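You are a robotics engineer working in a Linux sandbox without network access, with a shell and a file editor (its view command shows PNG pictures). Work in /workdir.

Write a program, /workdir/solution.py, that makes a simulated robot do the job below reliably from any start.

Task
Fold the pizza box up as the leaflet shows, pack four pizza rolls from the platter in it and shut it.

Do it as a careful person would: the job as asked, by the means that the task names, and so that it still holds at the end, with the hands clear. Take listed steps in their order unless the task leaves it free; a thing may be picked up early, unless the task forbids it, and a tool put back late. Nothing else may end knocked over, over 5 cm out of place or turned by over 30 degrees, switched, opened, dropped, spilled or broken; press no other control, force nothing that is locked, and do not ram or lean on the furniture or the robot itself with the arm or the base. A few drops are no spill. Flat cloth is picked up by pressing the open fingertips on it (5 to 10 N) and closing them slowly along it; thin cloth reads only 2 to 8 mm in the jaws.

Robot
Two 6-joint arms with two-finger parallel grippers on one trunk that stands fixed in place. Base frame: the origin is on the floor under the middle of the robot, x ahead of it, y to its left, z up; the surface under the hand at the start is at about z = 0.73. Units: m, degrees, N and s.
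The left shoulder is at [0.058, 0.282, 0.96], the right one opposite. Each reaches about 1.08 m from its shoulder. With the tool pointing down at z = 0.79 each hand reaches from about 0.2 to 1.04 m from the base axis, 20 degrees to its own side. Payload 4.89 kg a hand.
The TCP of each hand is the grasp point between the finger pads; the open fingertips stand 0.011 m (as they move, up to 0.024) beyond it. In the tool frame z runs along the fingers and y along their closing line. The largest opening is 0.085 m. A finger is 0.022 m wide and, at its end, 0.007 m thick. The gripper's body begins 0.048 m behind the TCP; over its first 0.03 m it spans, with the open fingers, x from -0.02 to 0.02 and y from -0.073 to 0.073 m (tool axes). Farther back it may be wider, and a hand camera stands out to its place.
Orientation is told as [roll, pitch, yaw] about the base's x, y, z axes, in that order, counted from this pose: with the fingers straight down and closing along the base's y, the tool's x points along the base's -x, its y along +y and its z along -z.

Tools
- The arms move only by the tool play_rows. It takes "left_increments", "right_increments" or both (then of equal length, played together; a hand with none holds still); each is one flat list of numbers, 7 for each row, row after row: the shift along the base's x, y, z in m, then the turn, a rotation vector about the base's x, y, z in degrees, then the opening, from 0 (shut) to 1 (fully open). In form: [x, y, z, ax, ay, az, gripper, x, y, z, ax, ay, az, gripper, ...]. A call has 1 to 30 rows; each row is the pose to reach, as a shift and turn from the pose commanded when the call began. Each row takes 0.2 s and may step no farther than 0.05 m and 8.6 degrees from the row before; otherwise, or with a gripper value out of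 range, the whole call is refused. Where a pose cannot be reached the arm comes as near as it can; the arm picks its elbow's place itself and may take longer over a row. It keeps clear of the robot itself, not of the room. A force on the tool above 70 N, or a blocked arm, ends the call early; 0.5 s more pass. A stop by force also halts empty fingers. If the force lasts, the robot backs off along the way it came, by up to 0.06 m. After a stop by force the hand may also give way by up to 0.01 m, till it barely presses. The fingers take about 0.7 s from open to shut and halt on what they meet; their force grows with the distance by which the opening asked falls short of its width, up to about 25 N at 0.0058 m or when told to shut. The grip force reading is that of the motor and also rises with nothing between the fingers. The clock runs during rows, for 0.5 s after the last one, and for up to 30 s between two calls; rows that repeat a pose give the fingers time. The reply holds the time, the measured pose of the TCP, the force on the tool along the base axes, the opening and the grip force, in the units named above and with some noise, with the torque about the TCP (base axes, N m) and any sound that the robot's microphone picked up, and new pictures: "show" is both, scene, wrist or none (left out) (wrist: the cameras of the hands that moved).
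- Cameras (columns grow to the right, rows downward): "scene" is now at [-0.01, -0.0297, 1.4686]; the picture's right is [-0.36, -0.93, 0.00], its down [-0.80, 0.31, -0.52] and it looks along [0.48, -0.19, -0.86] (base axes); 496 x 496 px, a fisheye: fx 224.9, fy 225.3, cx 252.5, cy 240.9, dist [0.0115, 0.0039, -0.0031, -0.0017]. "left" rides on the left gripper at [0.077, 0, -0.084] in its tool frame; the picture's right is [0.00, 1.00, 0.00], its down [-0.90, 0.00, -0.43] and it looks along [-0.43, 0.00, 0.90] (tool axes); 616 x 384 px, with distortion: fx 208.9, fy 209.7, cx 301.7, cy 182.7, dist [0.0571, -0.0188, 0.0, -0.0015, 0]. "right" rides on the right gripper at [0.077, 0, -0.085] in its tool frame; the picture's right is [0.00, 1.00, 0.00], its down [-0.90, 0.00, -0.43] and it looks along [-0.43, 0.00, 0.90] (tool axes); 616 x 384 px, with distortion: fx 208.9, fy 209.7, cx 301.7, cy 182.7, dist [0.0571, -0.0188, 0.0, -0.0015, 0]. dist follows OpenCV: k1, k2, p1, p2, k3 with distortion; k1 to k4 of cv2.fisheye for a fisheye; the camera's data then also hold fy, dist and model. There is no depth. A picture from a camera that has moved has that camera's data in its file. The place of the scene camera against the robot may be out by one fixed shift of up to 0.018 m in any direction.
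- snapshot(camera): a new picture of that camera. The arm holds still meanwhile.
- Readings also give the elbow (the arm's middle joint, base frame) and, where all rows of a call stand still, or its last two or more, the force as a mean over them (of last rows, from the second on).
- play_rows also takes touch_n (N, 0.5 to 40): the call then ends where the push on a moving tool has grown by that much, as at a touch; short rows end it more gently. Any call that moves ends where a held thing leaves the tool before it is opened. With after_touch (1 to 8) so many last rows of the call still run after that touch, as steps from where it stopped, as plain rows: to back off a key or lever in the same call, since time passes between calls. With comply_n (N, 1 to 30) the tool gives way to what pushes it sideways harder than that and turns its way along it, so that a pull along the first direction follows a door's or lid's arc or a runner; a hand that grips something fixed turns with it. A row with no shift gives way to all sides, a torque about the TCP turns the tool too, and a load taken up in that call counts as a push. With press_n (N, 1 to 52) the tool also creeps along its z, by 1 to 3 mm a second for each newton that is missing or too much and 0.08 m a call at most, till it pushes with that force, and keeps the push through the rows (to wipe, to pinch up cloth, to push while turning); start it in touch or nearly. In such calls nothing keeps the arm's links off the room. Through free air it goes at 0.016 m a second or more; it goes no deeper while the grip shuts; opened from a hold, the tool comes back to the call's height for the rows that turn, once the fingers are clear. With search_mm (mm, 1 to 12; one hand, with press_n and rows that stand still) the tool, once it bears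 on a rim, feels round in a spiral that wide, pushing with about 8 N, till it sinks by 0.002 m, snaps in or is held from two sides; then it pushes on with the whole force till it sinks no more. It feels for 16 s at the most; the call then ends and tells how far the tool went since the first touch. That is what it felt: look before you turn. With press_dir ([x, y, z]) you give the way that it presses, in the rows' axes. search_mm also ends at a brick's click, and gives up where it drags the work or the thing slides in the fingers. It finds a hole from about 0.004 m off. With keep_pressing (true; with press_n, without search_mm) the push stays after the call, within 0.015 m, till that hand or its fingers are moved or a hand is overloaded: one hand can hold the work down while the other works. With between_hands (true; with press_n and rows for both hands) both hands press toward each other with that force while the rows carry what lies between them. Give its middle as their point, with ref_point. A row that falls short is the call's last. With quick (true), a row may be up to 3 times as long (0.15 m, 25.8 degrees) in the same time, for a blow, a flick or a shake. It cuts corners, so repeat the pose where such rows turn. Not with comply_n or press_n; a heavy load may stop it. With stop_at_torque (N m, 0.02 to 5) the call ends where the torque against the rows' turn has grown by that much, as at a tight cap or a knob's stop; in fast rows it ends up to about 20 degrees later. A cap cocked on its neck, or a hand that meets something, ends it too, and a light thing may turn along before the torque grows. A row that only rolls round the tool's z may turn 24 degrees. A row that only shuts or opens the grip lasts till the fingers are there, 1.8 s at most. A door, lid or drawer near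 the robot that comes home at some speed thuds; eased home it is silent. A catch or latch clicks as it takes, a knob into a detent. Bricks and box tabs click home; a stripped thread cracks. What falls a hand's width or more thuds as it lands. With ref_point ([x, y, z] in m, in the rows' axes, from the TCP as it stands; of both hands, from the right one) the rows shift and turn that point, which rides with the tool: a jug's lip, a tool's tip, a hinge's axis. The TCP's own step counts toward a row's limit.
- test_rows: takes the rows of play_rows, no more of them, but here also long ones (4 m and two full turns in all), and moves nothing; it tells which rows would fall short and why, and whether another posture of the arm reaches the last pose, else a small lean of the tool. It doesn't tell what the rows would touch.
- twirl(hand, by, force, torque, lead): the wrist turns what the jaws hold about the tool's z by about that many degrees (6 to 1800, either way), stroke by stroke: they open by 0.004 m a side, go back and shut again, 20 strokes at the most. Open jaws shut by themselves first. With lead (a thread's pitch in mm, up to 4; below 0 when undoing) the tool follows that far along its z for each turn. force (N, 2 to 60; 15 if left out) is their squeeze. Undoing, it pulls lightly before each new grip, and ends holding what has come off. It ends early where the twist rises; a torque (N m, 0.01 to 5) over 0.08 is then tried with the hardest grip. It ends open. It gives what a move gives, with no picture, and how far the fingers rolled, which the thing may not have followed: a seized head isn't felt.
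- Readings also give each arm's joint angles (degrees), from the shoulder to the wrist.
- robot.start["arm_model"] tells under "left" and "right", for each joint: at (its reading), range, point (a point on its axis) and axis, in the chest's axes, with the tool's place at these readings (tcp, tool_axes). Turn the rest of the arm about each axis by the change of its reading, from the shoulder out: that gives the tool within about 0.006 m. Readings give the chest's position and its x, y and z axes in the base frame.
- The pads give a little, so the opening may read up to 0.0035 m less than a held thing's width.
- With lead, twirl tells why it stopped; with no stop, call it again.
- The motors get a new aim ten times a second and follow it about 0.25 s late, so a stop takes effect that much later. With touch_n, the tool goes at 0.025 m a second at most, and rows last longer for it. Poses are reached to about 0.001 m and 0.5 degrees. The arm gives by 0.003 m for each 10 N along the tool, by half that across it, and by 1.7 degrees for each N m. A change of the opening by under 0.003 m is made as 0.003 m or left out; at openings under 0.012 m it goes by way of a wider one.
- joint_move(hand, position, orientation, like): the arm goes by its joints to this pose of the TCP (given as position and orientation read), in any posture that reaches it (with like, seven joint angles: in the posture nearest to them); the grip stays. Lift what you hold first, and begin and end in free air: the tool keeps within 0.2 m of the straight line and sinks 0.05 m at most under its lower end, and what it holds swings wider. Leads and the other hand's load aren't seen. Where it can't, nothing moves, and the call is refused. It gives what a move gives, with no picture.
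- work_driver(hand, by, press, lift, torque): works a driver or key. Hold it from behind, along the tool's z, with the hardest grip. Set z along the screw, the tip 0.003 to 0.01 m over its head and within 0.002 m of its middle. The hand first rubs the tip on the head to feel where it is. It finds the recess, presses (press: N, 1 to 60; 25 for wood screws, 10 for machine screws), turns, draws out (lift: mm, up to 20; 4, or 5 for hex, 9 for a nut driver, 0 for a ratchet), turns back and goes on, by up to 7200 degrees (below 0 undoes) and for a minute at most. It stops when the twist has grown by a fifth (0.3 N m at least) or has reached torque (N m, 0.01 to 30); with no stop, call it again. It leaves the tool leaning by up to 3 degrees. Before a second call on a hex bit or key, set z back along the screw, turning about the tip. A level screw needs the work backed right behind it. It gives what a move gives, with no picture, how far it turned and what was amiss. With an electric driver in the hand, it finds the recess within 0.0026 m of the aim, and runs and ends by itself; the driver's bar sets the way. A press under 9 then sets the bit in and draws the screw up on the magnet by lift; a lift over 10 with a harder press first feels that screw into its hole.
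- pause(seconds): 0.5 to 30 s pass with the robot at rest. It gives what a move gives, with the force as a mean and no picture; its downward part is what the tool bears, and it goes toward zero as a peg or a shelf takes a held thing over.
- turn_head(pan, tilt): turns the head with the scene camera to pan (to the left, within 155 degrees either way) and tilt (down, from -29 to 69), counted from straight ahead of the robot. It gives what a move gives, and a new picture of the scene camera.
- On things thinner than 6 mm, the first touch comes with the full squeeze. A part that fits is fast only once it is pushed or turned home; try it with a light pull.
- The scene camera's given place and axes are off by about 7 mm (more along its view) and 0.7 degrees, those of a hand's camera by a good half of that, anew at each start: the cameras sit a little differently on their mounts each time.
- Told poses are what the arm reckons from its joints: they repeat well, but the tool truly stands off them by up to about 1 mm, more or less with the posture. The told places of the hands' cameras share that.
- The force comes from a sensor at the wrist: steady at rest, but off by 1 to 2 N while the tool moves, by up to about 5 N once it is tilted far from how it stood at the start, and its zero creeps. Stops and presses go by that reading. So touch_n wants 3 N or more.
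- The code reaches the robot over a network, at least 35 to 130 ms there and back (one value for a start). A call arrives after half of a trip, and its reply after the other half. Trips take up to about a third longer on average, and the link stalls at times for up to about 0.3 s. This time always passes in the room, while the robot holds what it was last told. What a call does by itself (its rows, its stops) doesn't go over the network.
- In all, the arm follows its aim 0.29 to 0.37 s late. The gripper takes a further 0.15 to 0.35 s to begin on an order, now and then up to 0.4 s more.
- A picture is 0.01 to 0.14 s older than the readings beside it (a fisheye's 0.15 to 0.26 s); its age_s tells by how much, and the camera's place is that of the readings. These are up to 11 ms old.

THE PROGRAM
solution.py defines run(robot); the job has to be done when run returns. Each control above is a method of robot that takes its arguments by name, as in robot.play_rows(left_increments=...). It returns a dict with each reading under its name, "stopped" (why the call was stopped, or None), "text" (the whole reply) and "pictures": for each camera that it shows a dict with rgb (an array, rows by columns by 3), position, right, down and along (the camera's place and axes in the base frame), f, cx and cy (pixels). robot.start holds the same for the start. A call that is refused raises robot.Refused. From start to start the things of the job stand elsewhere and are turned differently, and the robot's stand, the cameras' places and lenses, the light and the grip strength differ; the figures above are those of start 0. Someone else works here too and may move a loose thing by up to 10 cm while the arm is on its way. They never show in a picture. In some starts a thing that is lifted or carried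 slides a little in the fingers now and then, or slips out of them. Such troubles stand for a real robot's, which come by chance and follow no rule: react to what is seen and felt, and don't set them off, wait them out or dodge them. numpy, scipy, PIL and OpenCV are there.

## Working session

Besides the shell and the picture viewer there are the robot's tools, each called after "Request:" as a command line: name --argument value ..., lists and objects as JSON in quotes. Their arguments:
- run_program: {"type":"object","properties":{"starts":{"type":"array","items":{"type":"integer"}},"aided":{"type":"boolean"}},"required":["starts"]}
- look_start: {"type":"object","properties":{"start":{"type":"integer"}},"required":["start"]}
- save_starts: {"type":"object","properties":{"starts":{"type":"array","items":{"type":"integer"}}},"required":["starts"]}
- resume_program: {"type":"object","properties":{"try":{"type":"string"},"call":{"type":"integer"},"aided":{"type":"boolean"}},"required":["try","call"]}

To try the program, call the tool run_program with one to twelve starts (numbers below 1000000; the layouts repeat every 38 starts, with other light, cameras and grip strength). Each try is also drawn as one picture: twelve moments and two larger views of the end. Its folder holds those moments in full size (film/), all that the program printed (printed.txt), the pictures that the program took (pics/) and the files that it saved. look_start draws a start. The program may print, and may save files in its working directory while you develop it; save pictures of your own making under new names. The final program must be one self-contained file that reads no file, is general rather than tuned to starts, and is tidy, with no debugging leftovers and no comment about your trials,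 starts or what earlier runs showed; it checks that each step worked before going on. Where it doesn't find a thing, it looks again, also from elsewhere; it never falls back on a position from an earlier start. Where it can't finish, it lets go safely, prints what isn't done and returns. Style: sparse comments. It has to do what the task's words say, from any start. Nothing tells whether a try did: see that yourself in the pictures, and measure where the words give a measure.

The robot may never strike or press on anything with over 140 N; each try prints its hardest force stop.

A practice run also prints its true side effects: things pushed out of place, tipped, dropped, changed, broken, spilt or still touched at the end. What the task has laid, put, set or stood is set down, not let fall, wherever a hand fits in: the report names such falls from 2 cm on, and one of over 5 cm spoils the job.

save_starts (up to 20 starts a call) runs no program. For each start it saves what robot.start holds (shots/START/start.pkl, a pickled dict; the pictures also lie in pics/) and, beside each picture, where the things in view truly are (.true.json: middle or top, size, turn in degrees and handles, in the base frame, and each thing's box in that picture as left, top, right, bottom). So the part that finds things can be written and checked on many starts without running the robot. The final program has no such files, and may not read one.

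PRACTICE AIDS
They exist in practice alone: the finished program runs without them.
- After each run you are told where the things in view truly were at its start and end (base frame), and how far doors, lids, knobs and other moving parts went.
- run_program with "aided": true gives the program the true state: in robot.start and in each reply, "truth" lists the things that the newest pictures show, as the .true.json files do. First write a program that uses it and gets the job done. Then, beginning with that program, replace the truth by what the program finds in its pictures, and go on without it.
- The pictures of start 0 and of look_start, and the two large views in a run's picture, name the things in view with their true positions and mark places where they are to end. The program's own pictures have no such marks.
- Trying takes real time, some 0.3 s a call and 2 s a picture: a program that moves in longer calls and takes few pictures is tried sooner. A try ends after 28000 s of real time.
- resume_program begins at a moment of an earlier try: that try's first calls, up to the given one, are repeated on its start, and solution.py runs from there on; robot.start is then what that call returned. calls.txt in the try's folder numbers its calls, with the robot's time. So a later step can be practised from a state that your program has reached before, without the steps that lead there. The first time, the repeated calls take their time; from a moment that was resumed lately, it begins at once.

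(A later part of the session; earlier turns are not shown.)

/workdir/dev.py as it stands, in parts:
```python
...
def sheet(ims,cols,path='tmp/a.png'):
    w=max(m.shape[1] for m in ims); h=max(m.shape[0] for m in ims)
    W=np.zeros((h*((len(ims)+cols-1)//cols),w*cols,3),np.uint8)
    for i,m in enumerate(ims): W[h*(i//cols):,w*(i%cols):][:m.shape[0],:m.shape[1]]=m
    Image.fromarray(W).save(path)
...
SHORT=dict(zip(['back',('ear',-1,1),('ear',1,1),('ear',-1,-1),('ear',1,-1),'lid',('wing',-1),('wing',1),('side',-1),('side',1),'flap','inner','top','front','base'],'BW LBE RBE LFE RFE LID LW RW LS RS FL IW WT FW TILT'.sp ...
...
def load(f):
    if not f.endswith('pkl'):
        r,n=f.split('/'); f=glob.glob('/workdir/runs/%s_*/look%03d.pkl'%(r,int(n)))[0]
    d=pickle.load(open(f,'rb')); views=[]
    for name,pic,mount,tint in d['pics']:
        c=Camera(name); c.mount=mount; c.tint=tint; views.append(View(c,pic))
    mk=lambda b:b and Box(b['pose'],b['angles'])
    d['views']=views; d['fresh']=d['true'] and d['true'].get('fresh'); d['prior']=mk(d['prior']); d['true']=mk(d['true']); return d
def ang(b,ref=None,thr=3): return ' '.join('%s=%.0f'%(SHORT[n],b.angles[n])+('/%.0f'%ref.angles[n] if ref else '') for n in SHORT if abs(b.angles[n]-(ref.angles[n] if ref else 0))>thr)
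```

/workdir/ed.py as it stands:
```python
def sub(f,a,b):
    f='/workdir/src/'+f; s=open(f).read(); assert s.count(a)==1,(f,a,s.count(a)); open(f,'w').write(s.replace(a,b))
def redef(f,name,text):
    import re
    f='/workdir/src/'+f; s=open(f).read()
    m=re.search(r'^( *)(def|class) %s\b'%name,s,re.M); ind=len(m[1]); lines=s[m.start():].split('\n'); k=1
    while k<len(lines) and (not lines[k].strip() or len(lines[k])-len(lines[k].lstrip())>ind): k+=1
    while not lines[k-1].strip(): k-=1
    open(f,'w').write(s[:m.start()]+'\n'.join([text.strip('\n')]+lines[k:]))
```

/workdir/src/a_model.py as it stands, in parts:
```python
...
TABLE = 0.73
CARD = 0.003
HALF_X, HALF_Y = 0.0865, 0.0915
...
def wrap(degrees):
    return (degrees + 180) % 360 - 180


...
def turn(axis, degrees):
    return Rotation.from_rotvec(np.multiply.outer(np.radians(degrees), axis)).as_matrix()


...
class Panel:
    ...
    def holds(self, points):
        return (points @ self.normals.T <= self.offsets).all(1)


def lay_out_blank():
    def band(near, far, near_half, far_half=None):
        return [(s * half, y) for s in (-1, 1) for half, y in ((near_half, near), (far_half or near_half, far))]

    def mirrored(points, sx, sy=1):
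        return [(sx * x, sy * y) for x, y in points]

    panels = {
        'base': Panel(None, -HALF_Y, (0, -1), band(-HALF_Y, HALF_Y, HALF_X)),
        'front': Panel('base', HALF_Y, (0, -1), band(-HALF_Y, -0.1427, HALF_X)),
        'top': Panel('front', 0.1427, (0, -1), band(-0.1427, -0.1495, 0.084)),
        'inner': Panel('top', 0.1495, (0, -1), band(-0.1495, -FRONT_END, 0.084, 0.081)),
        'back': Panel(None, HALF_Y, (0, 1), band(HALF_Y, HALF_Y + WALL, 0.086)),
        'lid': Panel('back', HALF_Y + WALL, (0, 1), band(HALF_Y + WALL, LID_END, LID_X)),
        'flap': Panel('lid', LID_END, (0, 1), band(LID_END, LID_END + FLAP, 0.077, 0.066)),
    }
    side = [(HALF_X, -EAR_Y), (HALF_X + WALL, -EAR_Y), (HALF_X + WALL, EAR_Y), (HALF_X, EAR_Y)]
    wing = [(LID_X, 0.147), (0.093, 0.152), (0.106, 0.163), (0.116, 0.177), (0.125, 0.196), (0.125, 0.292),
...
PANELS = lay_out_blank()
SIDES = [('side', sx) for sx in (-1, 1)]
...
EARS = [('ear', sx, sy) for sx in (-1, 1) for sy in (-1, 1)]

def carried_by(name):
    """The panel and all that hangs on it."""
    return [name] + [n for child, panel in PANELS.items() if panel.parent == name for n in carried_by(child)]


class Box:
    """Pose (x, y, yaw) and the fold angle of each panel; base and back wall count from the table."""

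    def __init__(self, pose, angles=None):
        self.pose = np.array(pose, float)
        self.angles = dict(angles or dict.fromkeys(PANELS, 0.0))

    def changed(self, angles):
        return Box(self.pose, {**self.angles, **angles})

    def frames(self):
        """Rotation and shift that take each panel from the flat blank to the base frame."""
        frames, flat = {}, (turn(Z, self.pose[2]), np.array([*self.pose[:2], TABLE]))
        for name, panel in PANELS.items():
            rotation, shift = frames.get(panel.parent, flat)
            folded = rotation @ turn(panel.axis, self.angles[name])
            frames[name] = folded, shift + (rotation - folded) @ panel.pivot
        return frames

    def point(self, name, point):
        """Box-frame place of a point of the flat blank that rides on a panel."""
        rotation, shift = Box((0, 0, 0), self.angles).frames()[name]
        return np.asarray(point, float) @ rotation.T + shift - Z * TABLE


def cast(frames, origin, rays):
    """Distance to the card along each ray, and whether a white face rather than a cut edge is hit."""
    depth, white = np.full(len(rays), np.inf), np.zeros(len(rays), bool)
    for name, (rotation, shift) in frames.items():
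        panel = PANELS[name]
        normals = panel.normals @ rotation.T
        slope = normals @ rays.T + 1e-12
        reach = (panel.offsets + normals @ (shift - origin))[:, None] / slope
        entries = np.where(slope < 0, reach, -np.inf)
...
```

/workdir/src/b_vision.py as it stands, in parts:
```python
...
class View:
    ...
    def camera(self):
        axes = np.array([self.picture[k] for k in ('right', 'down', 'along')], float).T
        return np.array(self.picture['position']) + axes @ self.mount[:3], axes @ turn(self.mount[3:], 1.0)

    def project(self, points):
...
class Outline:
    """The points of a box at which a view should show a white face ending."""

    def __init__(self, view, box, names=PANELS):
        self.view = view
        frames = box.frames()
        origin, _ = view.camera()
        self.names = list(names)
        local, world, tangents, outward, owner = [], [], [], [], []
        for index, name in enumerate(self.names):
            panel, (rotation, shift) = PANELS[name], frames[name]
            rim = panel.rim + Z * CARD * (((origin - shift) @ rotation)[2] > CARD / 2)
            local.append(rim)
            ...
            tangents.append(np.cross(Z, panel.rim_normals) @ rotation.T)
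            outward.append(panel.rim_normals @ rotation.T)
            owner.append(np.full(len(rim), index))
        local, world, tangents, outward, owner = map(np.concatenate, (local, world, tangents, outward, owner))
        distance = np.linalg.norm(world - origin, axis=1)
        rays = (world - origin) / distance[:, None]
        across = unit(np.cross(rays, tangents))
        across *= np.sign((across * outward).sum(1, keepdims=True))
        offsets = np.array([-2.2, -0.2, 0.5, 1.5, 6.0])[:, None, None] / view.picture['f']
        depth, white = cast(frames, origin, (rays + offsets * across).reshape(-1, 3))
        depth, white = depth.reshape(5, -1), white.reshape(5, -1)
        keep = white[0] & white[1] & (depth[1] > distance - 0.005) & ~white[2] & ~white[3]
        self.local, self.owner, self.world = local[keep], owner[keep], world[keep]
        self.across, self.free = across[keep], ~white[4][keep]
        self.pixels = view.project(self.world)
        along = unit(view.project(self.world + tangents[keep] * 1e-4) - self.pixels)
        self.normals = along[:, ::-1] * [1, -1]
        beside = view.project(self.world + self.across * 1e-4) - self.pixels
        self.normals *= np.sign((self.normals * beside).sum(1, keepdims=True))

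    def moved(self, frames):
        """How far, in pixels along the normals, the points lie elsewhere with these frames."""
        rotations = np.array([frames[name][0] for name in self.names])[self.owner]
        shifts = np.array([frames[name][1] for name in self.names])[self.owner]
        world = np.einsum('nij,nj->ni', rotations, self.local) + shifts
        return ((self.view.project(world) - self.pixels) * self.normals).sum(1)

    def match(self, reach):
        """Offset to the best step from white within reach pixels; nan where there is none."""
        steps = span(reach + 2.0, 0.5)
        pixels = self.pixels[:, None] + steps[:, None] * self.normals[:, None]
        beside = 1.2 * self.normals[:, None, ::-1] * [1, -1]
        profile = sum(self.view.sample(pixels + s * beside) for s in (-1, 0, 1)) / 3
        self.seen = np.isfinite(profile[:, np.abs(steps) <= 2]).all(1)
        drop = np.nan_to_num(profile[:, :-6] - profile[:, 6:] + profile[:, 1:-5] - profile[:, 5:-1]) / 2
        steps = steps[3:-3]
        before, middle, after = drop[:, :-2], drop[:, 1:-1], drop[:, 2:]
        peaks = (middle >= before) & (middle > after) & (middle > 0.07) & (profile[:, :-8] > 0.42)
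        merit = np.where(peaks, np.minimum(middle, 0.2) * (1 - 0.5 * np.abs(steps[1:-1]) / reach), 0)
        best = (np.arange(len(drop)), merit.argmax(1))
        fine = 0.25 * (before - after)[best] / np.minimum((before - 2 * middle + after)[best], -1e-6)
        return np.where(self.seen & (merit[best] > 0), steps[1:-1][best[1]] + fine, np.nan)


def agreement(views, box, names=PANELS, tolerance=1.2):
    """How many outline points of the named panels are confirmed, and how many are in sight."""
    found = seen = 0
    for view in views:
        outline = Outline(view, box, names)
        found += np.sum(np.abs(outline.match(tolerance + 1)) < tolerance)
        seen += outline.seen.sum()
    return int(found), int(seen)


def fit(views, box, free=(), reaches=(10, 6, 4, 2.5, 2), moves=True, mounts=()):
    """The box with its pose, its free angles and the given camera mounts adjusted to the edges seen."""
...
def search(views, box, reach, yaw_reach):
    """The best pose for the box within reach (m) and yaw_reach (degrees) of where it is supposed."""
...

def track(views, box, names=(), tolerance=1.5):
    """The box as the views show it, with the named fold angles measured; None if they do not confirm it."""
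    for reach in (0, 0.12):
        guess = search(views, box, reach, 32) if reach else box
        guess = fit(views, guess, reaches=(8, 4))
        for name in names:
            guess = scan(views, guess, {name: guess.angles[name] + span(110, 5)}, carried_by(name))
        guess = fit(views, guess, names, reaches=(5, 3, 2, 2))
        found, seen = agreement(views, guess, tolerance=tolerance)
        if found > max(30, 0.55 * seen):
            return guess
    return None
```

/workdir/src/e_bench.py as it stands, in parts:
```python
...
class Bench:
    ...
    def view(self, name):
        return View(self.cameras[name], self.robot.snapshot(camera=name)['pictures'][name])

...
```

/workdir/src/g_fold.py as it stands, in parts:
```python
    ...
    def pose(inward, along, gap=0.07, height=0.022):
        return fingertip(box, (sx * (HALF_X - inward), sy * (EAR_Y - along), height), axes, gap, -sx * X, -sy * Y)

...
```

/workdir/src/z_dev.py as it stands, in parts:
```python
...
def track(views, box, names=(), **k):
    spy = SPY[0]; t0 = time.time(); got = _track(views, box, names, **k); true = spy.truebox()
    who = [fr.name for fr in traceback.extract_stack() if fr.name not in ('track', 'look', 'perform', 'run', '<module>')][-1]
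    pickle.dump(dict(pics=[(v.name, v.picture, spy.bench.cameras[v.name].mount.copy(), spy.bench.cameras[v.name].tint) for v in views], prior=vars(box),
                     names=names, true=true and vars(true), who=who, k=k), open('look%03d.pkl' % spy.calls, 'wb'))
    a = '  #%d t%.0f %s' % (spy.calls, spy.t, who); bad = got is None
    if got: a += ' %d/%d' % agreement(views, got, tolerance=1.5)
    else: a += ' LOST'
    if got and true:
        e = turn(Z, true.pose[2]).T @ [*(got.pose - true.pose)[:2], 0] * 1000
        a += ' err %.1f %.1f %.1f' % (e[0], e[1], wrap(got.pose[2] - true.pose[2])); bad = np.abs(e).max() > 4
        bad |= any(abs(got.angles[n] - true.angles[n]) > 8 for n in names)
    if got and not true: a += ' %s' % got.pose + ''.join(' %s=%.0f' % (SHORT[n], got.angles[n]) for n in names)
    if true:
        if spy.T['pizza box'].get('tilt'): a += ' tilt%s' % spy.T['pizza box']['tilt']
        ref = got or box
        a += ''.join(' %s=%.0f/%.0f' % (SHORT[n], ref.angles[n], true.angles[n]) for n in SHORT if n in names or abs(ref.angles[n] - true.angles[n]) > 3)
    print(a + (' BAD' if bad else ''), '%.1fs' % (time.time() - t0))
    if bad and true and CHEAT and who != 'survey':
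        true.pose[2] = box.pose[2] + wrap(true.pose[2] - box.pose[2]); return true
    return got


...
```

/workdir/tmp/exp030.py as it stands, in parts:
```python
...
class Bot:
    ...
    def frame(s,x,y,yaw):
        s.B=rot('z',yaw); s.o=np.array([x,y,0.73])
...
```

View /workdir/tmp/a.png

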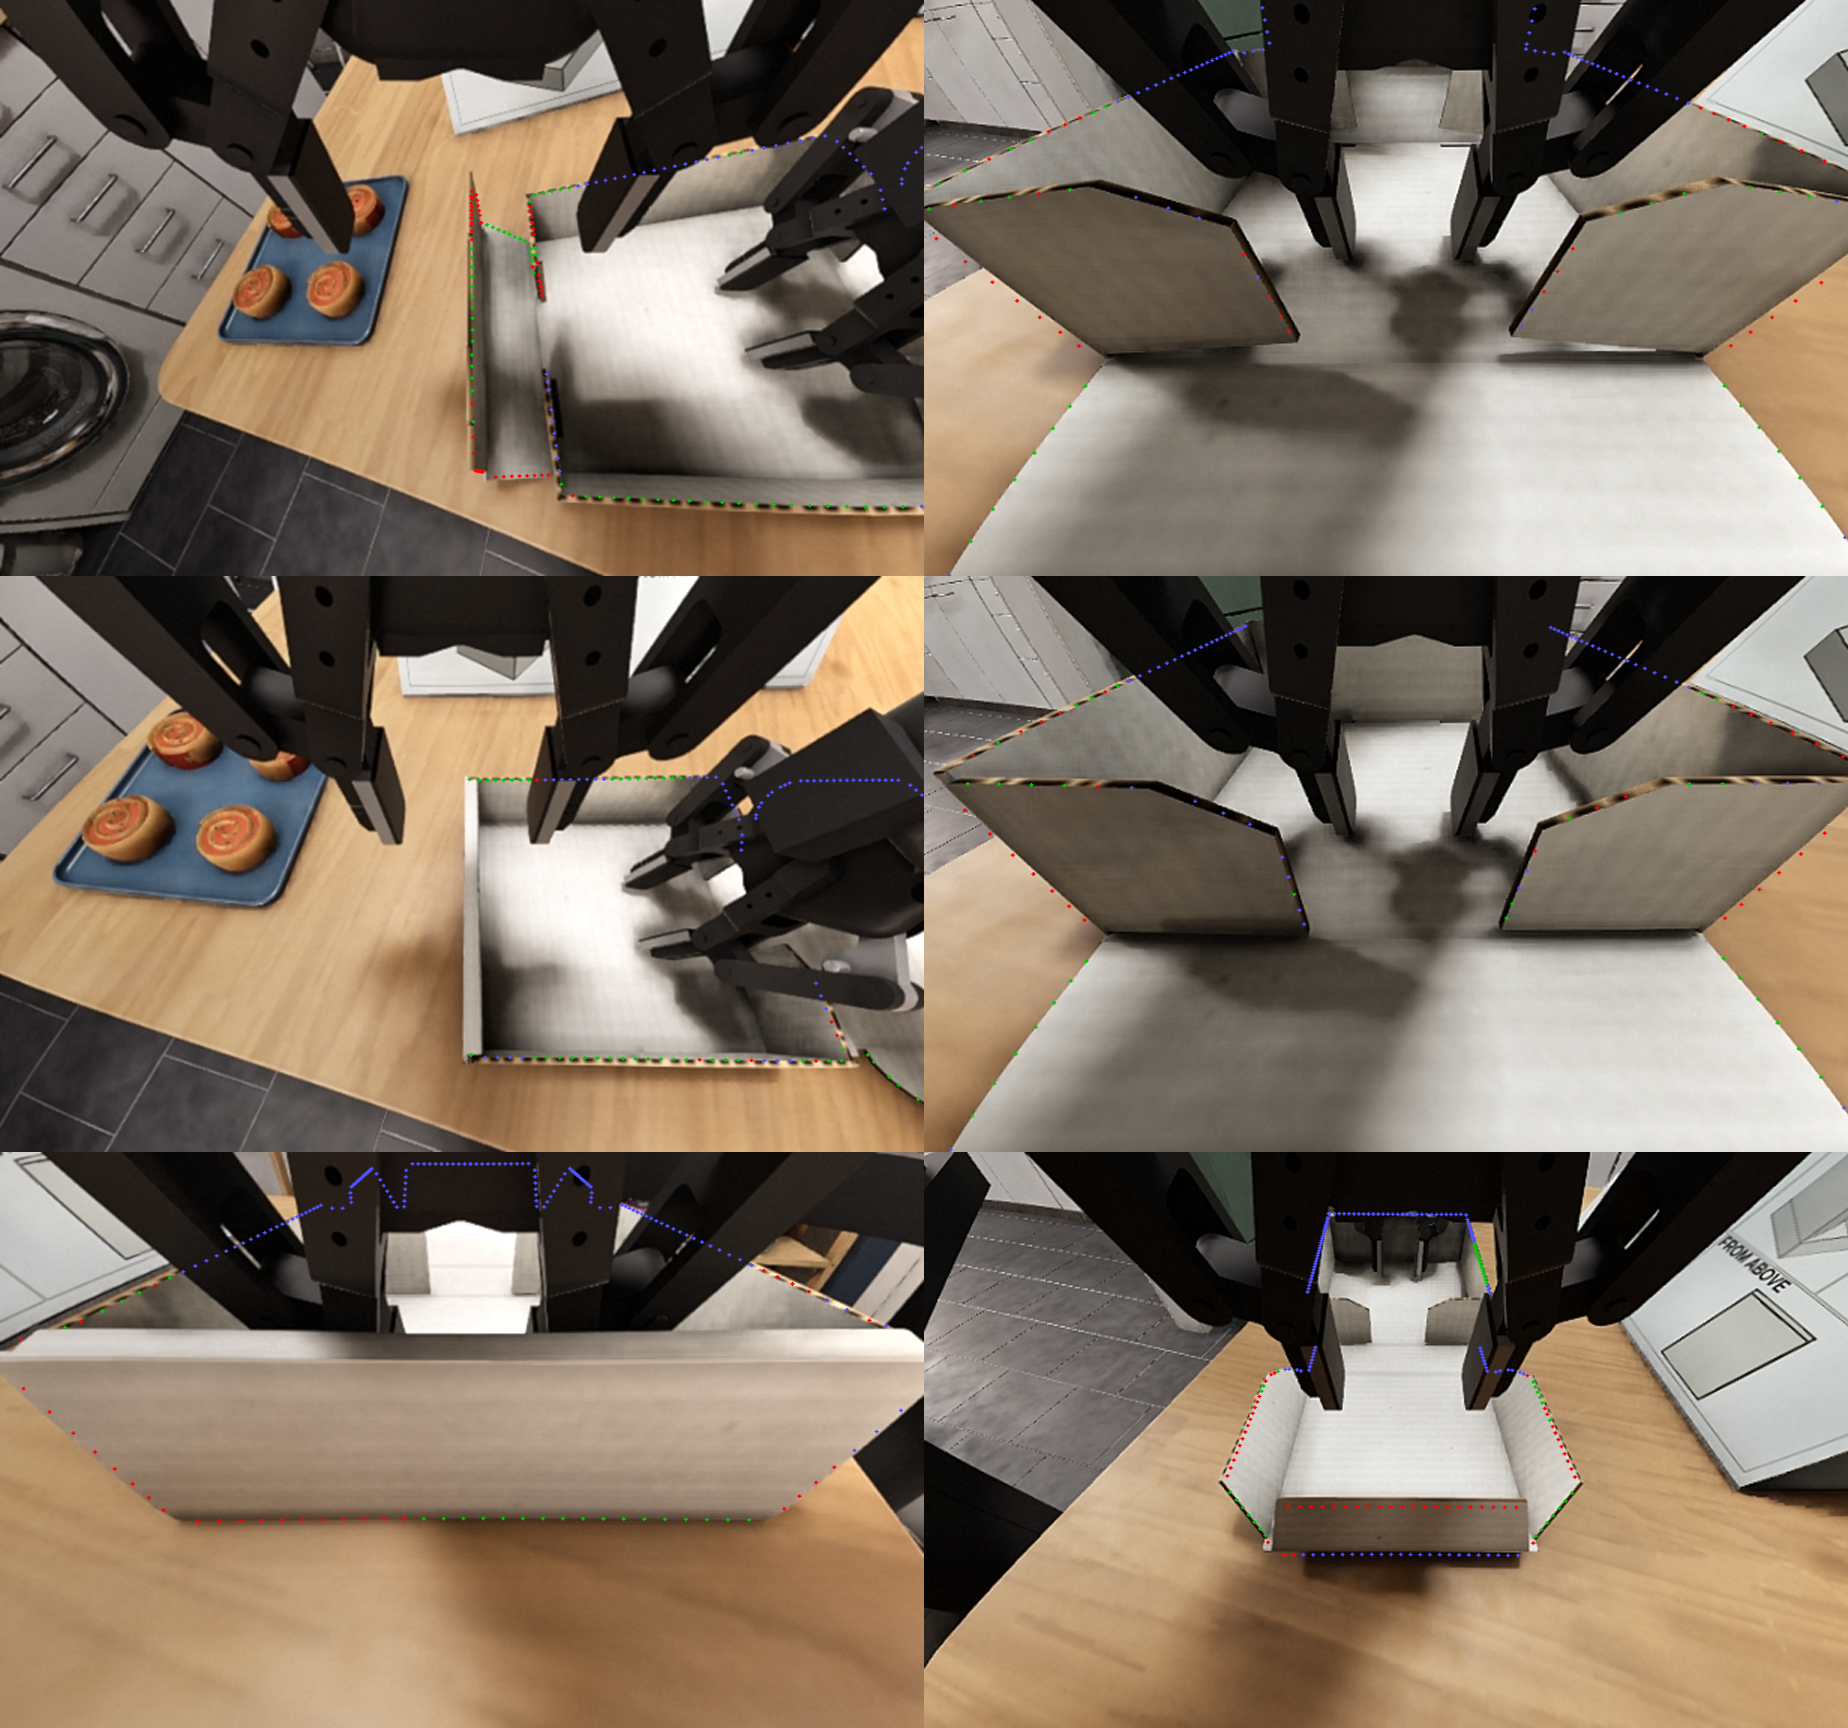

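```bash
cd /workdir && cat >> dev.py <<'E'
def wire(view,box,scale=3,crop=None,names=None):
    im=cv2.resize(view.picture['rgb'],None,fx=scale,fy=scale,interpolation=cv2.INTER_CUBIC); fr=box.frames(); o=view.camera()[0]
    for n in names or PANELS:
        R,s=fr[n]; c=PANELS[n].corners
        for dz,col in ((0,(255,0,0)),(CARD,(0,160,255))):
            pts=np.concatenate([np.linspace(a,b,12) for a,b in zip(c,np.roll(c,-1,0))])+[0,0,dz]
            p=view.project(pts@R.T+s)
            cv2.polylines(im,[np.int32(((p+.5)*scale-.5)*16)],True,col,1,cv2.LINE_AA,4)
    im=im if view.name=='scene' else im[::-1,::-1]
    return im if crop is None else im[crop[1]*scale:crop[3]*scale,crop[0]*scale:crop[2]*scale]
E
python3 - <<'E'
from dev import *
ims=[]
d=load('039/111'); b=fit(d['views'],d['true'],reaches=(4,3,2)); print(b.pose-d['true'].pose)
ims+=[wire(d['views'][0],b,4,(290,230,440,360)),wire(d['views'][1],b,4,(0,110,200,260))]
d=load('041/125'); b=fit(d['views'],d['true'],reaches=(4,3,2)); print(b.pose-d['true'].pose)
ims+=[wire(d['views'][0],b,4,(270,230,420,360))]
d=load('041/199'); b=fit(d['views'],d['true'],reaches=(4,3,2)); print(b.pose-d['true'].pose,ang(b))
ims+=[wire(d['views'][0],b,4,(0,110,200,260))]
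sheet(ims,2)
E
```

```text
[ 0.0005 -0.0007  0.0189]
[ 0.0007 -0.0008 -0.0155]
[ 0.0006 -0.0005  0.0971] BW=5 LBE=89 RBE=88 LFE=90 RFE=90 LW=65 RW=64 LS=90 RS=90 FL=103 IW=98 WT=81 FW=90
```

View /workdir/tmp/a.png

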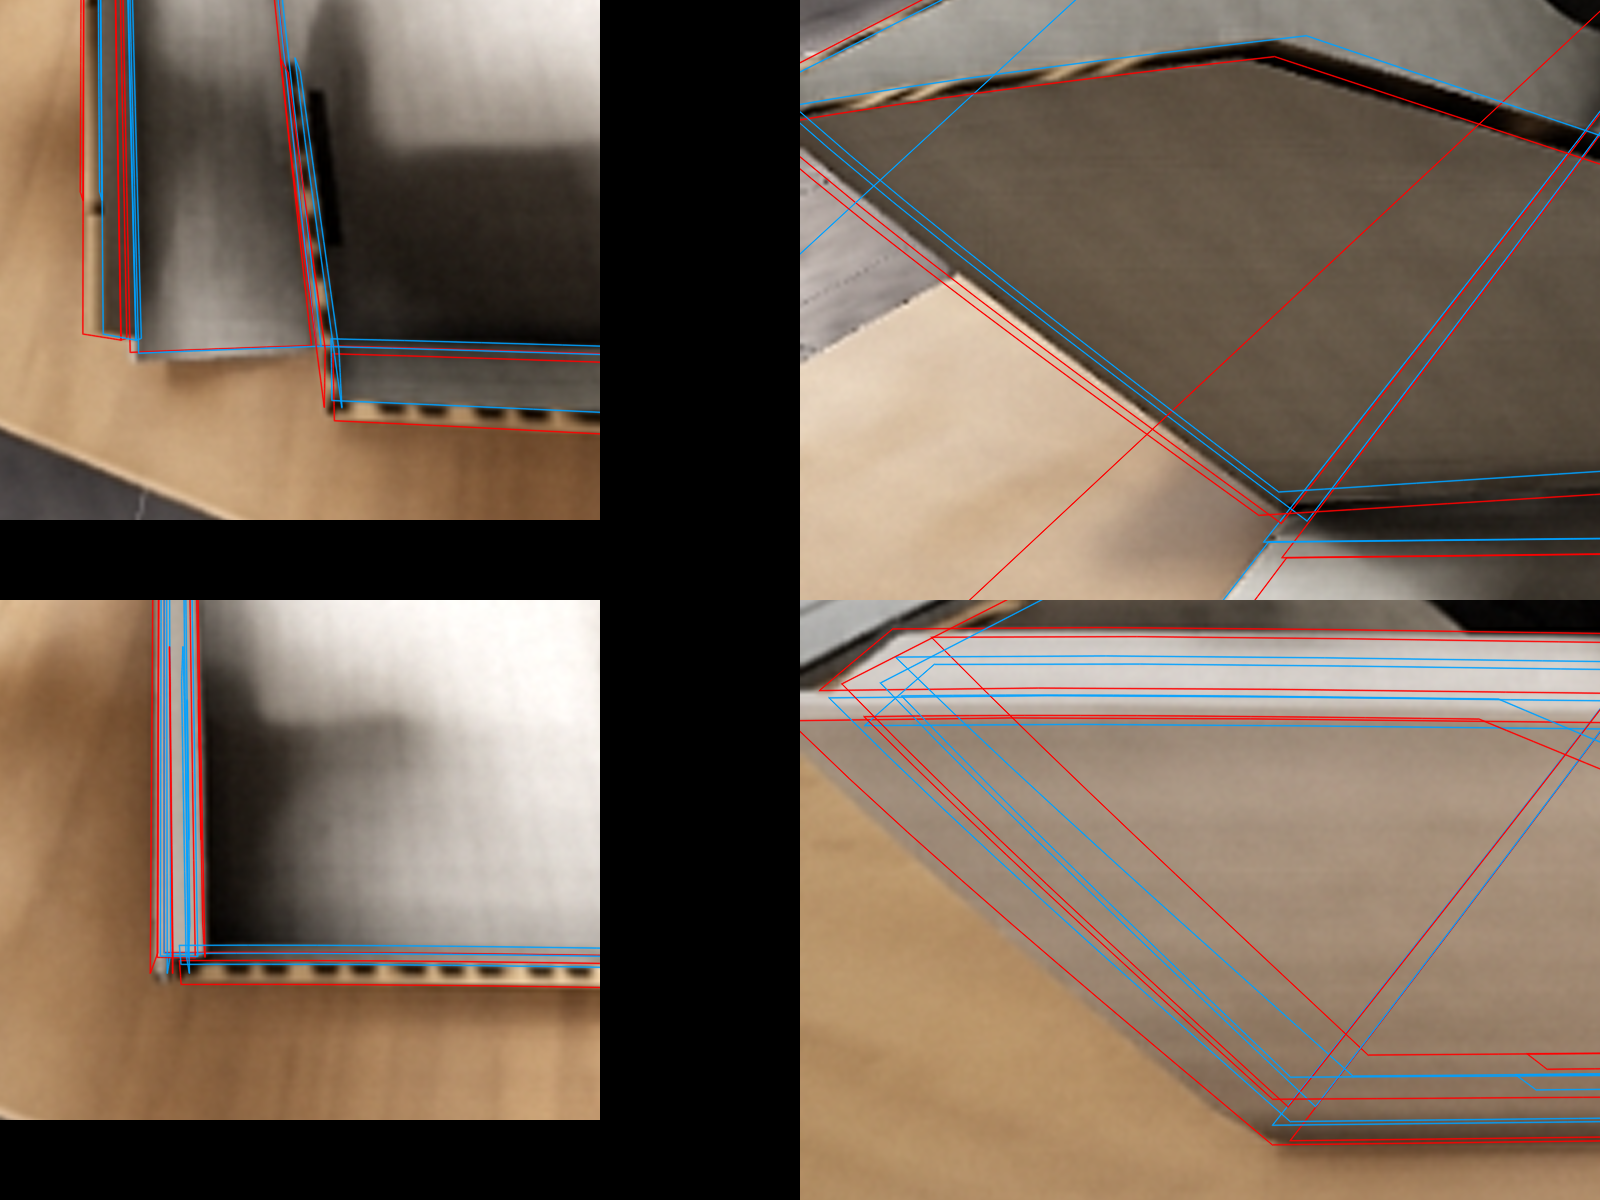

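```bash
cd /workdir && python3 - <<'E'
from ed import *
sub('a_model.py',"band(-HALF_Y, -0.1427, HALF_X))","band(-HALF_Y, -0.1427, HALF_X, 0.088))")
redef('a_model.py','Box','''
class Box:
    """Pose (x, y, yaw) and the fold angle of each panel; base and back wall count from the table."""

    def __init__(self, pose, angles=None):
        self.pose = np.array(pose, float)
        self.angles = dict(angles or dict.fromkeys(PANELS, 0.0))

    def changed(self, angles):
        return Box(self.pose, {**self.angles, **angles})

    def latched(self):
        return all(self.angles[name] == angle for name, angle in LATCHED.items())

    def springy(self):
        """The panels that have been bent and that nothing holds."""
        held = LATCHED if self.latched() else ()
        return [name for name, angle in self.angles.items() if angle and name not in held]

    def frames(self):
        """Rotation and shift that take each panel from the flat blank to the base frame."""
        frames, flat = {}, (turn(Z, self.pose[2]), np.array([*self.pose[:2], TABLE]))
        for name, panel in PANELS.items():
            rotation, shift = frames.get(panel.parent, flat)
            folded = rotation @ turn(panel.axis, self.angles[name])
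            frames[name] = folded, shift + (rotation - folded) @ panel.pivot
        return frames

    def point(self, name, point):
        """Box-frame place of a point of the flat blank that rides on a panel."""
        rotation, shift = Box((0, 0, 0), self.angles).frames()[name]
        return np.asarray(point, float) @ rotation.T + shift - Z * TABLE
''')
sub('a_model.py',"""

def carried_by""","""LATCHED = {'front': 90.0, 'top': 80.0, 'inner': 99.0, ('side', -1): 89.8, ('side', 1): 89.8,
           ('ear', -1, -1): 90.0, ('ear', 1, -1): 90.0}


def carried_by""")
sub('b_vision.py',"""        offsets = np.array([-2.2, -0.2, 0.5, 1.5, 6.0])[:, None, None] / view.picture['f']
""","""        grain = np.maximum(1, 0.0008 * view.picture['f'] / distance)[:, None]
        offsets = np.array([-2.2, -0.2, 0.5, 1.5, 6.0])[:, None, None] * grain / view.picture['f']
""")
sub('b_vision.py',"""        self.normals *= np.sign((self.normals * beside).sum(1, keepdims=True))
""","""        self.normals *= np.sign((self.normals * beside).sum(1, keepdims=True)) * grain[keep]
""")
sub('b_vision.py','''    """The points of a box at which a view should show a white face ending."""''','''    """The points of a box at which a view should show a white face ending.

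    Offsets from them count in pixels, or in 0.8 mm where the card is so near that this is more.
    """''')
sub('b_vision.py','''"""How far, in pixels along the normals, the points lie elsewhere with these frames."""''','''"""How far along their normals the points lie elsewhere with these frames."""''')
sub('b_vision.py',"""        return ((self.view.project(world) - self.pixels) * self.normals).sum(1)""","""        return ((self.view.project(world) - self.pixels) * self.normals).sum(1) / (self.normals ** 2).sum(1)""")
sub('b_vision.py','within reach pixels; nan','within reach; nan')
redef('b_vision.py','scan','''
def likely_folds(name):
    """The states in which a panel that was worked on may have been left."""
    if name == 'front':
        lying = [(0, top, 4) for top in range(0, 105, 5)] + [(0, 0, inner) for inner in range(0, 105, 5)]
        raised = [(front, top, inner) for front in range(15, 70, 5)
                  for top, inner in ((35, 4), (46, 4), (50, 22), (59, 40), (50, 52))]
        return [LATCHED] + [dict(zip(('front', 'top', 'inner'), angles)) for angles in lying + raised]
    if name == 'back':
        return [{'base': 0, 'back': total - 0.77 * lid, 'lid': lid} for lid in (0, 9, 18, 30, 45)
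                for total in np.arange(0.77 * lid, 92 + 0.77 * lid, 2.5)]
    if name == 'base':
        return [{name: angle} for angle in np.arange(0, 16, 1.5)]
    return [{name: angle} for angle in range(-24 if name in EARS else 0, 124 if name == 'flap' else 104, 4)]


def scan(views, box, name):
    """The box with the state of one panel that the views bear out best."""
    def merit(angles):
        found, seen = agreement(views, box.changed(angles), carried_by(name), tolerance=2.5)
        return found - 0.4 * seen - 0.05 * sum(abs(angle - box.angles[n]) for n, angle in angles.items())

    return box.changed(max([{}] + likely_folds(name), key=merit))
''')
s=open('src/b_vision.py').read()
s=s[:s.index('\n\ndef track')].rstrip('\n')+'''


def track(views, box, unsure=(), tolerance=1.5):
    """The box as the views show it, with the unsure panels looked for afresh; None if they do not confirm it."""
    for reach in (0, 0.12):
        guess = search(views, box, reach, 32) if reach else box
        guess = fit(views, guess, reaches=(8, 4))
        for name in sorted(unsure, key=list(PANELS).index):
            guess = scan(views, guess, name)
        guess = fit(views, guess, guess.springy(), reaches=(6, 4, 2.5, 2))
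        found, seen = agreement(views, guess, tolerance=tolerance)
        if found > max(30, 0.6 * seen):
            return guess
    return None
'''
open('src/b_vision.py','w').write(s)
E
cat > ev.py <<'E'
# ev.py glob...: offline check of track() on saved looks
from dev import *
import sys,time
for pat in sys.argv[1:]:
  r,_,n=pat.partition('/')
  for f in sorted(glob.glob('runs/%s_*/look%s.pkl'%(r,n or '*'))):
    d=load(f); t=d['true']; p=d['prior']; names=set(d['names'])
    if int(r)<=41:
        names={'front' if n in('top','inner') else 'back' if n=='lid' else n for n in names}
        if p.angles['front']==90: p=p.changed(LATCHED)
        for n in SIDES:
            if n in names: p=p.changed({('ear',n[1],s):-12 for s in (-1,1) if p.angles['ear',n[1],s]==0})
        if r=='041' and 156<=int(f[-7:-4])<=191: names.add('base'); p=p.changed({'back':0,'lid':0,'base':5})
        if r=='041' and int(f[-7:-4])==156: p=p.changed({'flap':86,'back':4,'base':0});names.discard('base')
    t0=time.time(); k=dict(d['k']); 
    g=track(d['views'],p,names,**k); a='%s/%s %s %s'%(f[5:8],f[-7:-4],d['who'],[SHORT[n] for n in names])
    if g is None: print(a,'LOST'); continue
    if t:
        e=turn(Z,t.pose[2]).T@[*(g.pose-t.pose)[:2],0]*1000; a+=' err %.1f %.1f %.1f '%(e[0],e[1],wrap(g.pose[2]-t.pose[2]))
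    print(a,'%d/%d'%agreement(d['views'],g,tolerance=k.get('tolerance',1.5)),ang(g,t),'%.1fs'%(time.time()-t0))
E
python3 ev.py 034 039 041
```

```text
034/004 survey [] err -5.2 3.1 0.1  445/560  0.1s
034/007 slide_to_workplace [] LOST
034/014 slide_to_workplace [] LOST
034/029 hold [] err -1.2 -0.1 0.1  309/314  0.1s
034/033 hold [] err -1.3 -0.2 0.2  186/195  0.1s
034/044 fold ['LS'] err -1.6 -0.8 0.2  187/194  0.2s
034/055 fold ['RS'] err -1.4 -0.7 -0.2  136/158 RS=82/86 0.2s
034/062 fold_ear ['LBE', 'LS'] err -1.6 -0.6 -0.1  159/173  0.2s
034/069 fold_ear ['RBE', 'RS'] err -1.0 -0.2 0.0  151/178 RS=79/83 0.2s
034/073 hold [] err -1.0 1.1 -0.0  237/265  0.1s
034/077 hold [] err -1.1 1.0 -0.0  167/196  0.1s
034/084 fold_ear ['LS', 'LFE'] err -1.2 1.3 0.1  176/209  0.2s
034/091 fold_ear ['RFE', 'RS'] err -1.0 1.1 -0.1  172/216 RFE=85/89 RS=78/82 0.2s
034/106 raise_front ['FW'] err -0.9 0.7 0.2  136/180 IW=5/12 WT=47/37 0.6s
034/115 hold [] err -1.0 -1.1 0.1  117/192 IW=10/21 WT=35/50 FW=43/53 0.1s
034/118 hold [] err -0.9 -0.5 0.1  162/178  0.1s
034/122 hold [] err -0.7 -1.2 0.2  89/104  0.1s
034/130 roll_over ['FW'] err -1.3 0.3 0.0  123/159 IW=53/36 0.5s
034/135 hold [] err -1.5 -0.5 0.0  151/166  0.1s
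034/139 hold [] err -1.1 -0.9 -0.1  85/100  0.1s
034/148 roll_over ['FW'] err -0.7 -0.9 0.3  133/160 IW=40/52 WT=59/50 FW=56/53 0.5s
039/111 raise_front ['FW'] err -0.6 1.2 0.1  103/157 WT=42/46 0.5s
039/127 roll_over ['FW'] err -0.7 -1.3 0.2  184/252 IW=4/41 WT=46/59 0.4s
041/125 roll_over ['FW'] err -1.0 -1.5 -0.0  84/105  0.4s
041/130 hold [] err -1.5 0.4 0.1  229/251  0.1s
041/134 hold [] err -1.0 0.4 0.1  140/160  0.1s
041/156 hold [] err -0.0 1.1 0.4  124/137  0.1s
041/160 hold ['TILT'] LOST
041/163 raise_back ['TILT', 'FL'] err 0.0 1.4 0.3  142/147 BW=0/5 TILT=5/0 0.3s
041/169 fold ['TILT', 'FL'] err -0.1 1.4 0.2  115/148 BW=0/5 FL=95/103 TILT=5/0 0.2s
041/180 fold ['LW', 'TILT'] err -0.6 0.8 0.2  116/139 BW=0/5 TILT=5/0 0.2s
041/191 fold ['TILT', 'RW'] err -0.4 0.3 0.1  110/166 BW=0/5 TILT=5/0 0.2s
041/195 hold [] err -1.1 0.5 -0.1  204/231  0.1s
041/199 hold [] err -0.5 0.3 0.1  123/143  0.1s
041/201 raise_lid ['BW'] err -0.6 0.2 0.1  116/139  0.9s
041/214 raise_lid ['BW'] err -0.0 1.2 -0.3  82/100 BW=43/5 FL=100/96 0.9ssrc:295: RuntimeWarning: invalid value encountered in divide
```

```bash
cd /workdir && cat exp1.py | sed -n '/def lidpt/,$p'; echo ------; sed -n '/^def wing/,$p' runs/032_start25/solution.py | sed -n '/^def roll\|^def run\|^def block\|^def flap\|^def pick/,$p'; cat runs/032_start25/printed.txt | cut -c1-260 | tail -32
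```

```text
def lidpt(beta,s,x,n):
    """point s along the shut-ward lid, x across, n above its outer face; lid open by beta"""
    n+=0.0015
    return np.array([x,0.0915-s*C(beta)+n*S(beta),0.0527+s*S(beta)+n*C(beta)])
def press(b,h,pt,R,n,g=0.05,top=0.10):
    b.go(**{h:[b.P([pt[0],pt[1],top],R,g),b.P([pt[0],pt[1],0.02],R,g),b.P([pt[0],pt[1],0.011],R,g)]})
    b.go(**{h:[b.grip(h,g)]*3},press_n=n,press_dir=[0,0,-1],keep_pressing=True); b.rep('press'); print(b.last['text'][:300])
def unpress(b,h,d=0.1):
    b.sync(h); b.go(**{h:b.up(h,0.03)}); b.sync(h); b.go(**{h:b.up(h,d-0.03)})
def corner(b,sx,cam,pt,gam,lam=30,g=0.05):
    """inner pad's front tip corner at pt"""
    R=rot('x',-gam)@rot('y',sx*lam)@O(cam)
    sy=np.sign(O(cam)[0,1])*sx
    return b.P(pt,R,g,y=-sy*g/2,x=0.011*np.sign(-O(cam)[1,0]))
def wing(b,sx,cam,beta,e,n=0,s=0.14,fw=0):
    return corner(b,sx,cam,lidpt(beta,s,sx*(0.0835+e-0.05*C(30)),n)-[0,fw,0],min(beta*0.6,55))
------
def run(robot):
    b=Bot(robot); b.frame_truth('scene')
    K=('BW','LID','LW','RW','FL')
    for c,(sx,sy) in zip([(0.892,0.054)],((1,-1),)):
        R=b.B@O(-90+45*sx*sy)
        P=lambda z,g:(np.array([c[0],c[1],z+ext(0.05)]),R,g)
        b.go(left=[P(0.83,0.07),P(0.76,0.07),P(0.742,0.07),P(0.742,0.07)]+[P(0.742,0.047)]*4); print(b.last['left_finger_gap'],b.last['left_finger_force'])
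        Q=lambda z,g:(b.o+b.B@[sx*0.033,sy*0.033+0.003,z+ext(0.05)],R,g)
        b.go(left=[P(0.81,0.047),Q(0.08,0.047),Q(0.025,0.047),Q(0.0115,0.047)],hold=2); b.rep('placed')
        b.go(left=[Q(0.0115,0.06)]*3+[Q(0.1,0.06)])
    b.frame_truth('left')
    blk=lambda y,z:b.P([0,y,z],O(-90,rx=25),0.05,x=-0.011)
    b.go(left=[blk(-0.11,0.1),blk(-0.105,0.02),blk(-0.094,0.02)],show='wrist'); b.rep('block')
    q=lambda p:corner(b,-1,90,[-0.07,0.0915+0.205*C(p),0.205*S(p)],55)
    b.go(right=[corner(b,-1,90,[-0.07,0.30,0.2],55),q(45)])
    b.go(right=[q(p) for p in range(50,91,5)]+[wing(b,-1,90,be,0.03,s=0.15,fw=-0.004*(90-be)/35) for be in range(90,54,-5)],hold=1,show='both'); b.rep('55',only=K)
    b.go(left=[blk(-0.11,0.02),blk(-0.11,0.1)],show='both'); b.rep('unblock',only=K)
    b.go(left=[wing(b,1,-90,55,0.10,0.0,s=0.22),wing(b,1,-90,55,0.05,0.04,s=0.15),wing(b,1,-90,55,0.03,0.0,s=0.15,fw=-0.004)],hold=1,show='both'); b.rep('left',only=K)
    def both(ps,**k): b.go(left=[wing(b,1,-90,*p) for p in ps],right=[wing(b,-1,90,*p) for p in ps],v=0.008,hold=2,show='both',**k)
    both([(55,0.03,0,0.15,-0.004),(55,-0.001,0,0.15,-0.004)]); b.rep('wings',only=K)
    both([(be,-0.001,0,0.15,-0.004) for be in range(52,39,-3)]); b.rep('40',only=K)
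    both([(be,-0.001,0,0.15,-0.004) for be in range(38,19,-3)]); b.rep('20',only=K)
    both([(20,0.02,0,0.15,-0.004)]); b.rep('out',only=K)
    both([(20,0.03,0.06,0.15,-0.004)]); b.rep('off',only=K)
    b.frame_truth()
    b.go(right=b.P([-0.03,0.2,0.2],O(90),0.05))
    g=0.04
    def fl(beta,e,n=0):
        R=O(0,rx=32-beta)
        return b.P(lidpt(beta,0.1745+e-g*C(32),0,n),R,g,y=np.sign(O(0)[1,1])*g/2)
    b.go(left=[fl(22,0.02,0.05),fl(22,0.02,0.002)],hold=1,show='both'); b.rep('at',only=K)
    b.go(left=[fl(22,-0.006,0)],v=0.008,hold=2,show='both'); b.rep('in',only=K)
    for b0,b1 in ((22,15),(15,9)):
        b.go(left=[fl(be,-0.006) for be in np.linspace(b0,b1,5)],v=0.008,hold=2,show='both'); b.rep('down',only=K)
    b.go(left=[fl(9,0.02),fl(9,0.02,0.04)],v=0.01,hold=1,show='both'); b.rep('off',only=K)
    P=lambda z:b.P([0,-0.055,z],O(-90),0.06)
    b.go(left=[P(0.12),P(0.085)])
    for z in (0.066,0.058,0.054,0.051):
        b.go(left=P(z),v=0.004,hold=2,show='wrist'); b.rep('press',only=K)
    b.go(left=P(0.15),hold=2,show='both'); b.rep('off',only=K)
    b.wait(10); b.rep('later',cam='left')
#1 look t350 L(628.1 -162.6 832.4) F(-0.7 0.2 -0.1) g60.0 R(476.6 -327.3 1004.5) F(-0.4 0.7 1.3) g84.8 box(620 -114 731 yaw146 tilt0) FL=90 LBE=88 LS=89 BW=41 LW=52 RBE=87 LID=18 WT=81 IW=98 RS=89
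0.048 2.8
#3 placed t358 L(33.2 -30.2 11.1) F(0.5 0.9 1.5) g48.0 R(1.0 257.3 274.5) F(0.8 -0.4 1.0) g84.8
#5 look t360 L(33.4 -30.1 102.0) F(-0.2 0.3 0.4) g59.6 R(1.1 257.3 274.4) F(0.7 -0.9 0.4) g84.8 box(0 0 1 yaw-0 tilt0) WT=81 FL=90 RS=89 IW=98 RFE=90 FW=90 RBE=87 LS=89 LBE=88 BW=41
#6 block t363 L(0.4 -104.2 14.8) F(-0.2 -0.5 -0.3) g49.6 R(1.2 257.4 274.5) F(1.0 -0.8 0.9) g84.8 box(0 0 1 yaw-0 tilt0) FW=90 IW=98 WT=81 RFE=90 FL=90 RS=89 LS=89 LID=18 RBE=87 LBE=88
#8 55 t371 L(0.5 -104.4 14.9) F(-0.4 -0.7 -0.2) g49.6 R(-91.5 13.2 160.2) F(1.8 -1.1 1.1) g50.0 box(-0 -0 1 yaw1 tilt0) LW=52 FL=90 LID=32 RW=50 BW=90
#9 unblock t373 L(0.5 -120.4 95.4) F(-0.2 -0.0 -0.5) g49.6 R(-91.5 13.1 160.2) F(1.5 -0.7 1.2) g50.0 box(-0 -0 1 yaw1 tilt0) LW=52 FL=90 LID=32 RW=50
#10 left t376 L(92.4 12.7 160.0) F(0.6 0.7 1.6) g50.0 R(-91.7 13.3 160.2) F(1.7 -1.4 0.8) g50.0 box(0 -1 1 yaw1 tilt0) RW=50 LW=52 FL=90 LID=33 BW=90
#11 wings t378 L(62.6 12.9 160.3) F(6.1 0.1 2.6) g50.8 R(-63.3 13.4 160.6) F(-5.0 -2.3 0.9) g50.8 box(-3 -2 2 yaw-1 tilt0) RW=76 LW=89 FL=90 LID=33 BW=90
#12 40 t381 L(62.6 -10.2 144.0) F(7.2 5.1 18.1) g52.4 R(-63.6 -10.6 144.4) F(-2.5 5.8 20.8) g53.2 box(-2 -10 1 yaw-0 tilt0) RW=78 LW=87 FL=90 LID=41 BW=91
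  STOP stopped in row 8 (left hand): the force on the tool passed its limit at 70 N (the readings
#15 20 t386 L(60.6 -30.5 119.1) F(5.2 1.8 10.7) g51.6 R(-70.5 -33.9 119.4) F(-0.1 1.5 4.6) g49.6 box(-6 -58 1 yaw2 tilt0) RW=73 LW=85 LID=41 FL=90 BW=91
#17 out t390 L(75.8 -30.9 106.2) F(-14.4 9.5 23.2) g54.4 R(-78.7 -36.0 107.8) F(12.5 9.1 38.5) g55.6 box(-6 -68 1 yaw2 tilt0) RW=51 LW=70 LID=42 FL=90 BW=91
#18 off t393 L(90.9 -15.2 148.8) F(0.3 -1.2 1.1) g50.4 R(-90.4 -16.9 148.2) F(1.1 -0.9 -0.1) g50.0 box(-2 -120 1 yaw1 tilt0) LW=52 RW=51 LID=27 FL=90 BW=70
#20 at t400 L(-1.5 -75.1 115.7) F(-0.4 1.8 3.3) g41.6 R(-29.0 199.3 200.6) F(0.4 0.1 0.1) g50.0 LID=60 FL=90 RW=27 LW=27 BW=91
#21 in t402 L(-1.0 -51.9 102.9) F(-0.2 0.7 2.4) g40.4 R(-29.0 199.3 200.6) F(0.2 0.4 0.3) g50.0 LID=63 FL=90 RW=22 BW=91 LW=22
#22 down t404 L(-2.4 -57.0 86.2) F(-1.8 -0.4 3.7) g40.4 R(-29.0 199.3 200.6) F(0.2 0.6 0.0) g50.0 LID=74 RW=8 FL=90 BW=91 LW=8
#23 down t407 L(-2.5 -60.1 78.3) F(3.3 -0.7 18.2) g42.0 R(-28.7 199.5 200.9) F(0.3 0.2 0.5) g50.0 LID=75 RW=8 FL=90 BW=90 LW=8
#24 off t410 L(-0.9 -78.6 112.2) F(-0.2 0.3 0.1) g40.0 R(-29.0 199.3 200.5) F(0.9 -0.1 0.0) g50.0 LID=65 FL=90 RW=20 LW=20 BW=90
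#26 press t415 L(-1.8 -55.9 69.2) F(0.1 -1.5 5.0) g60.0 R(-29.0 199.3 200.6) F(0.2 0.2 0.4) g50.0 LID=86 BW=82 RW=4 FL=90 LW=4
#27 press t417 L(-2.4 -56.3 62.9) F(0.1 -3.3 7.7) g60.4 R(-28.9 199.2 200.6) F(0.3 -0.1 0.0) g50.0 LID=91 BW=82 RW=-5 FL=90 LW=-5
#28 press t418 L(-2.6 -56.3 60.7) F(-0.6 -3.0 10.3) g60.4 R(-28.8 199.3 200.6) F(0.5 0.2 0.5) g50.0 LID=92 BW=82 RW=-8 LW=-8 FL=90
#29 press t420 L(-2.0 -56.4 58.4) F(-0.1 -3.5 12.1) g60.8 R(-28.9 199.3 200.7) F(0.3 -0.1 0.5) g50.0 LID=94 BW=82 RW=-14 LW=-14 FL=90
#30 off t422 L(-1.5 -54.9 151.2) F(0.1 0.3 0.3) g60.0 R(-28.9 199.3 200.5) F(0.4 -0.0 0.1) g50.0 box(-19 -92 1 yaw-9 tilt0) FL=90 LID=67 RW=4 LW=5 BW=65
#32 later t432 L(-1.5 -54.8 151.1) F(0.2 0.2 -0.1) g60.0 R(-29.0 199.2 200.5) F(0.6 -0.5 -0.1) g50.0 box(-19 -92 1 yaw-9 tilt0) FL=90 LID=67 RW=4 LW=5 BW=65 RS=89 LBE=88 WT=76 LS=89 IW=103 FW=90
```

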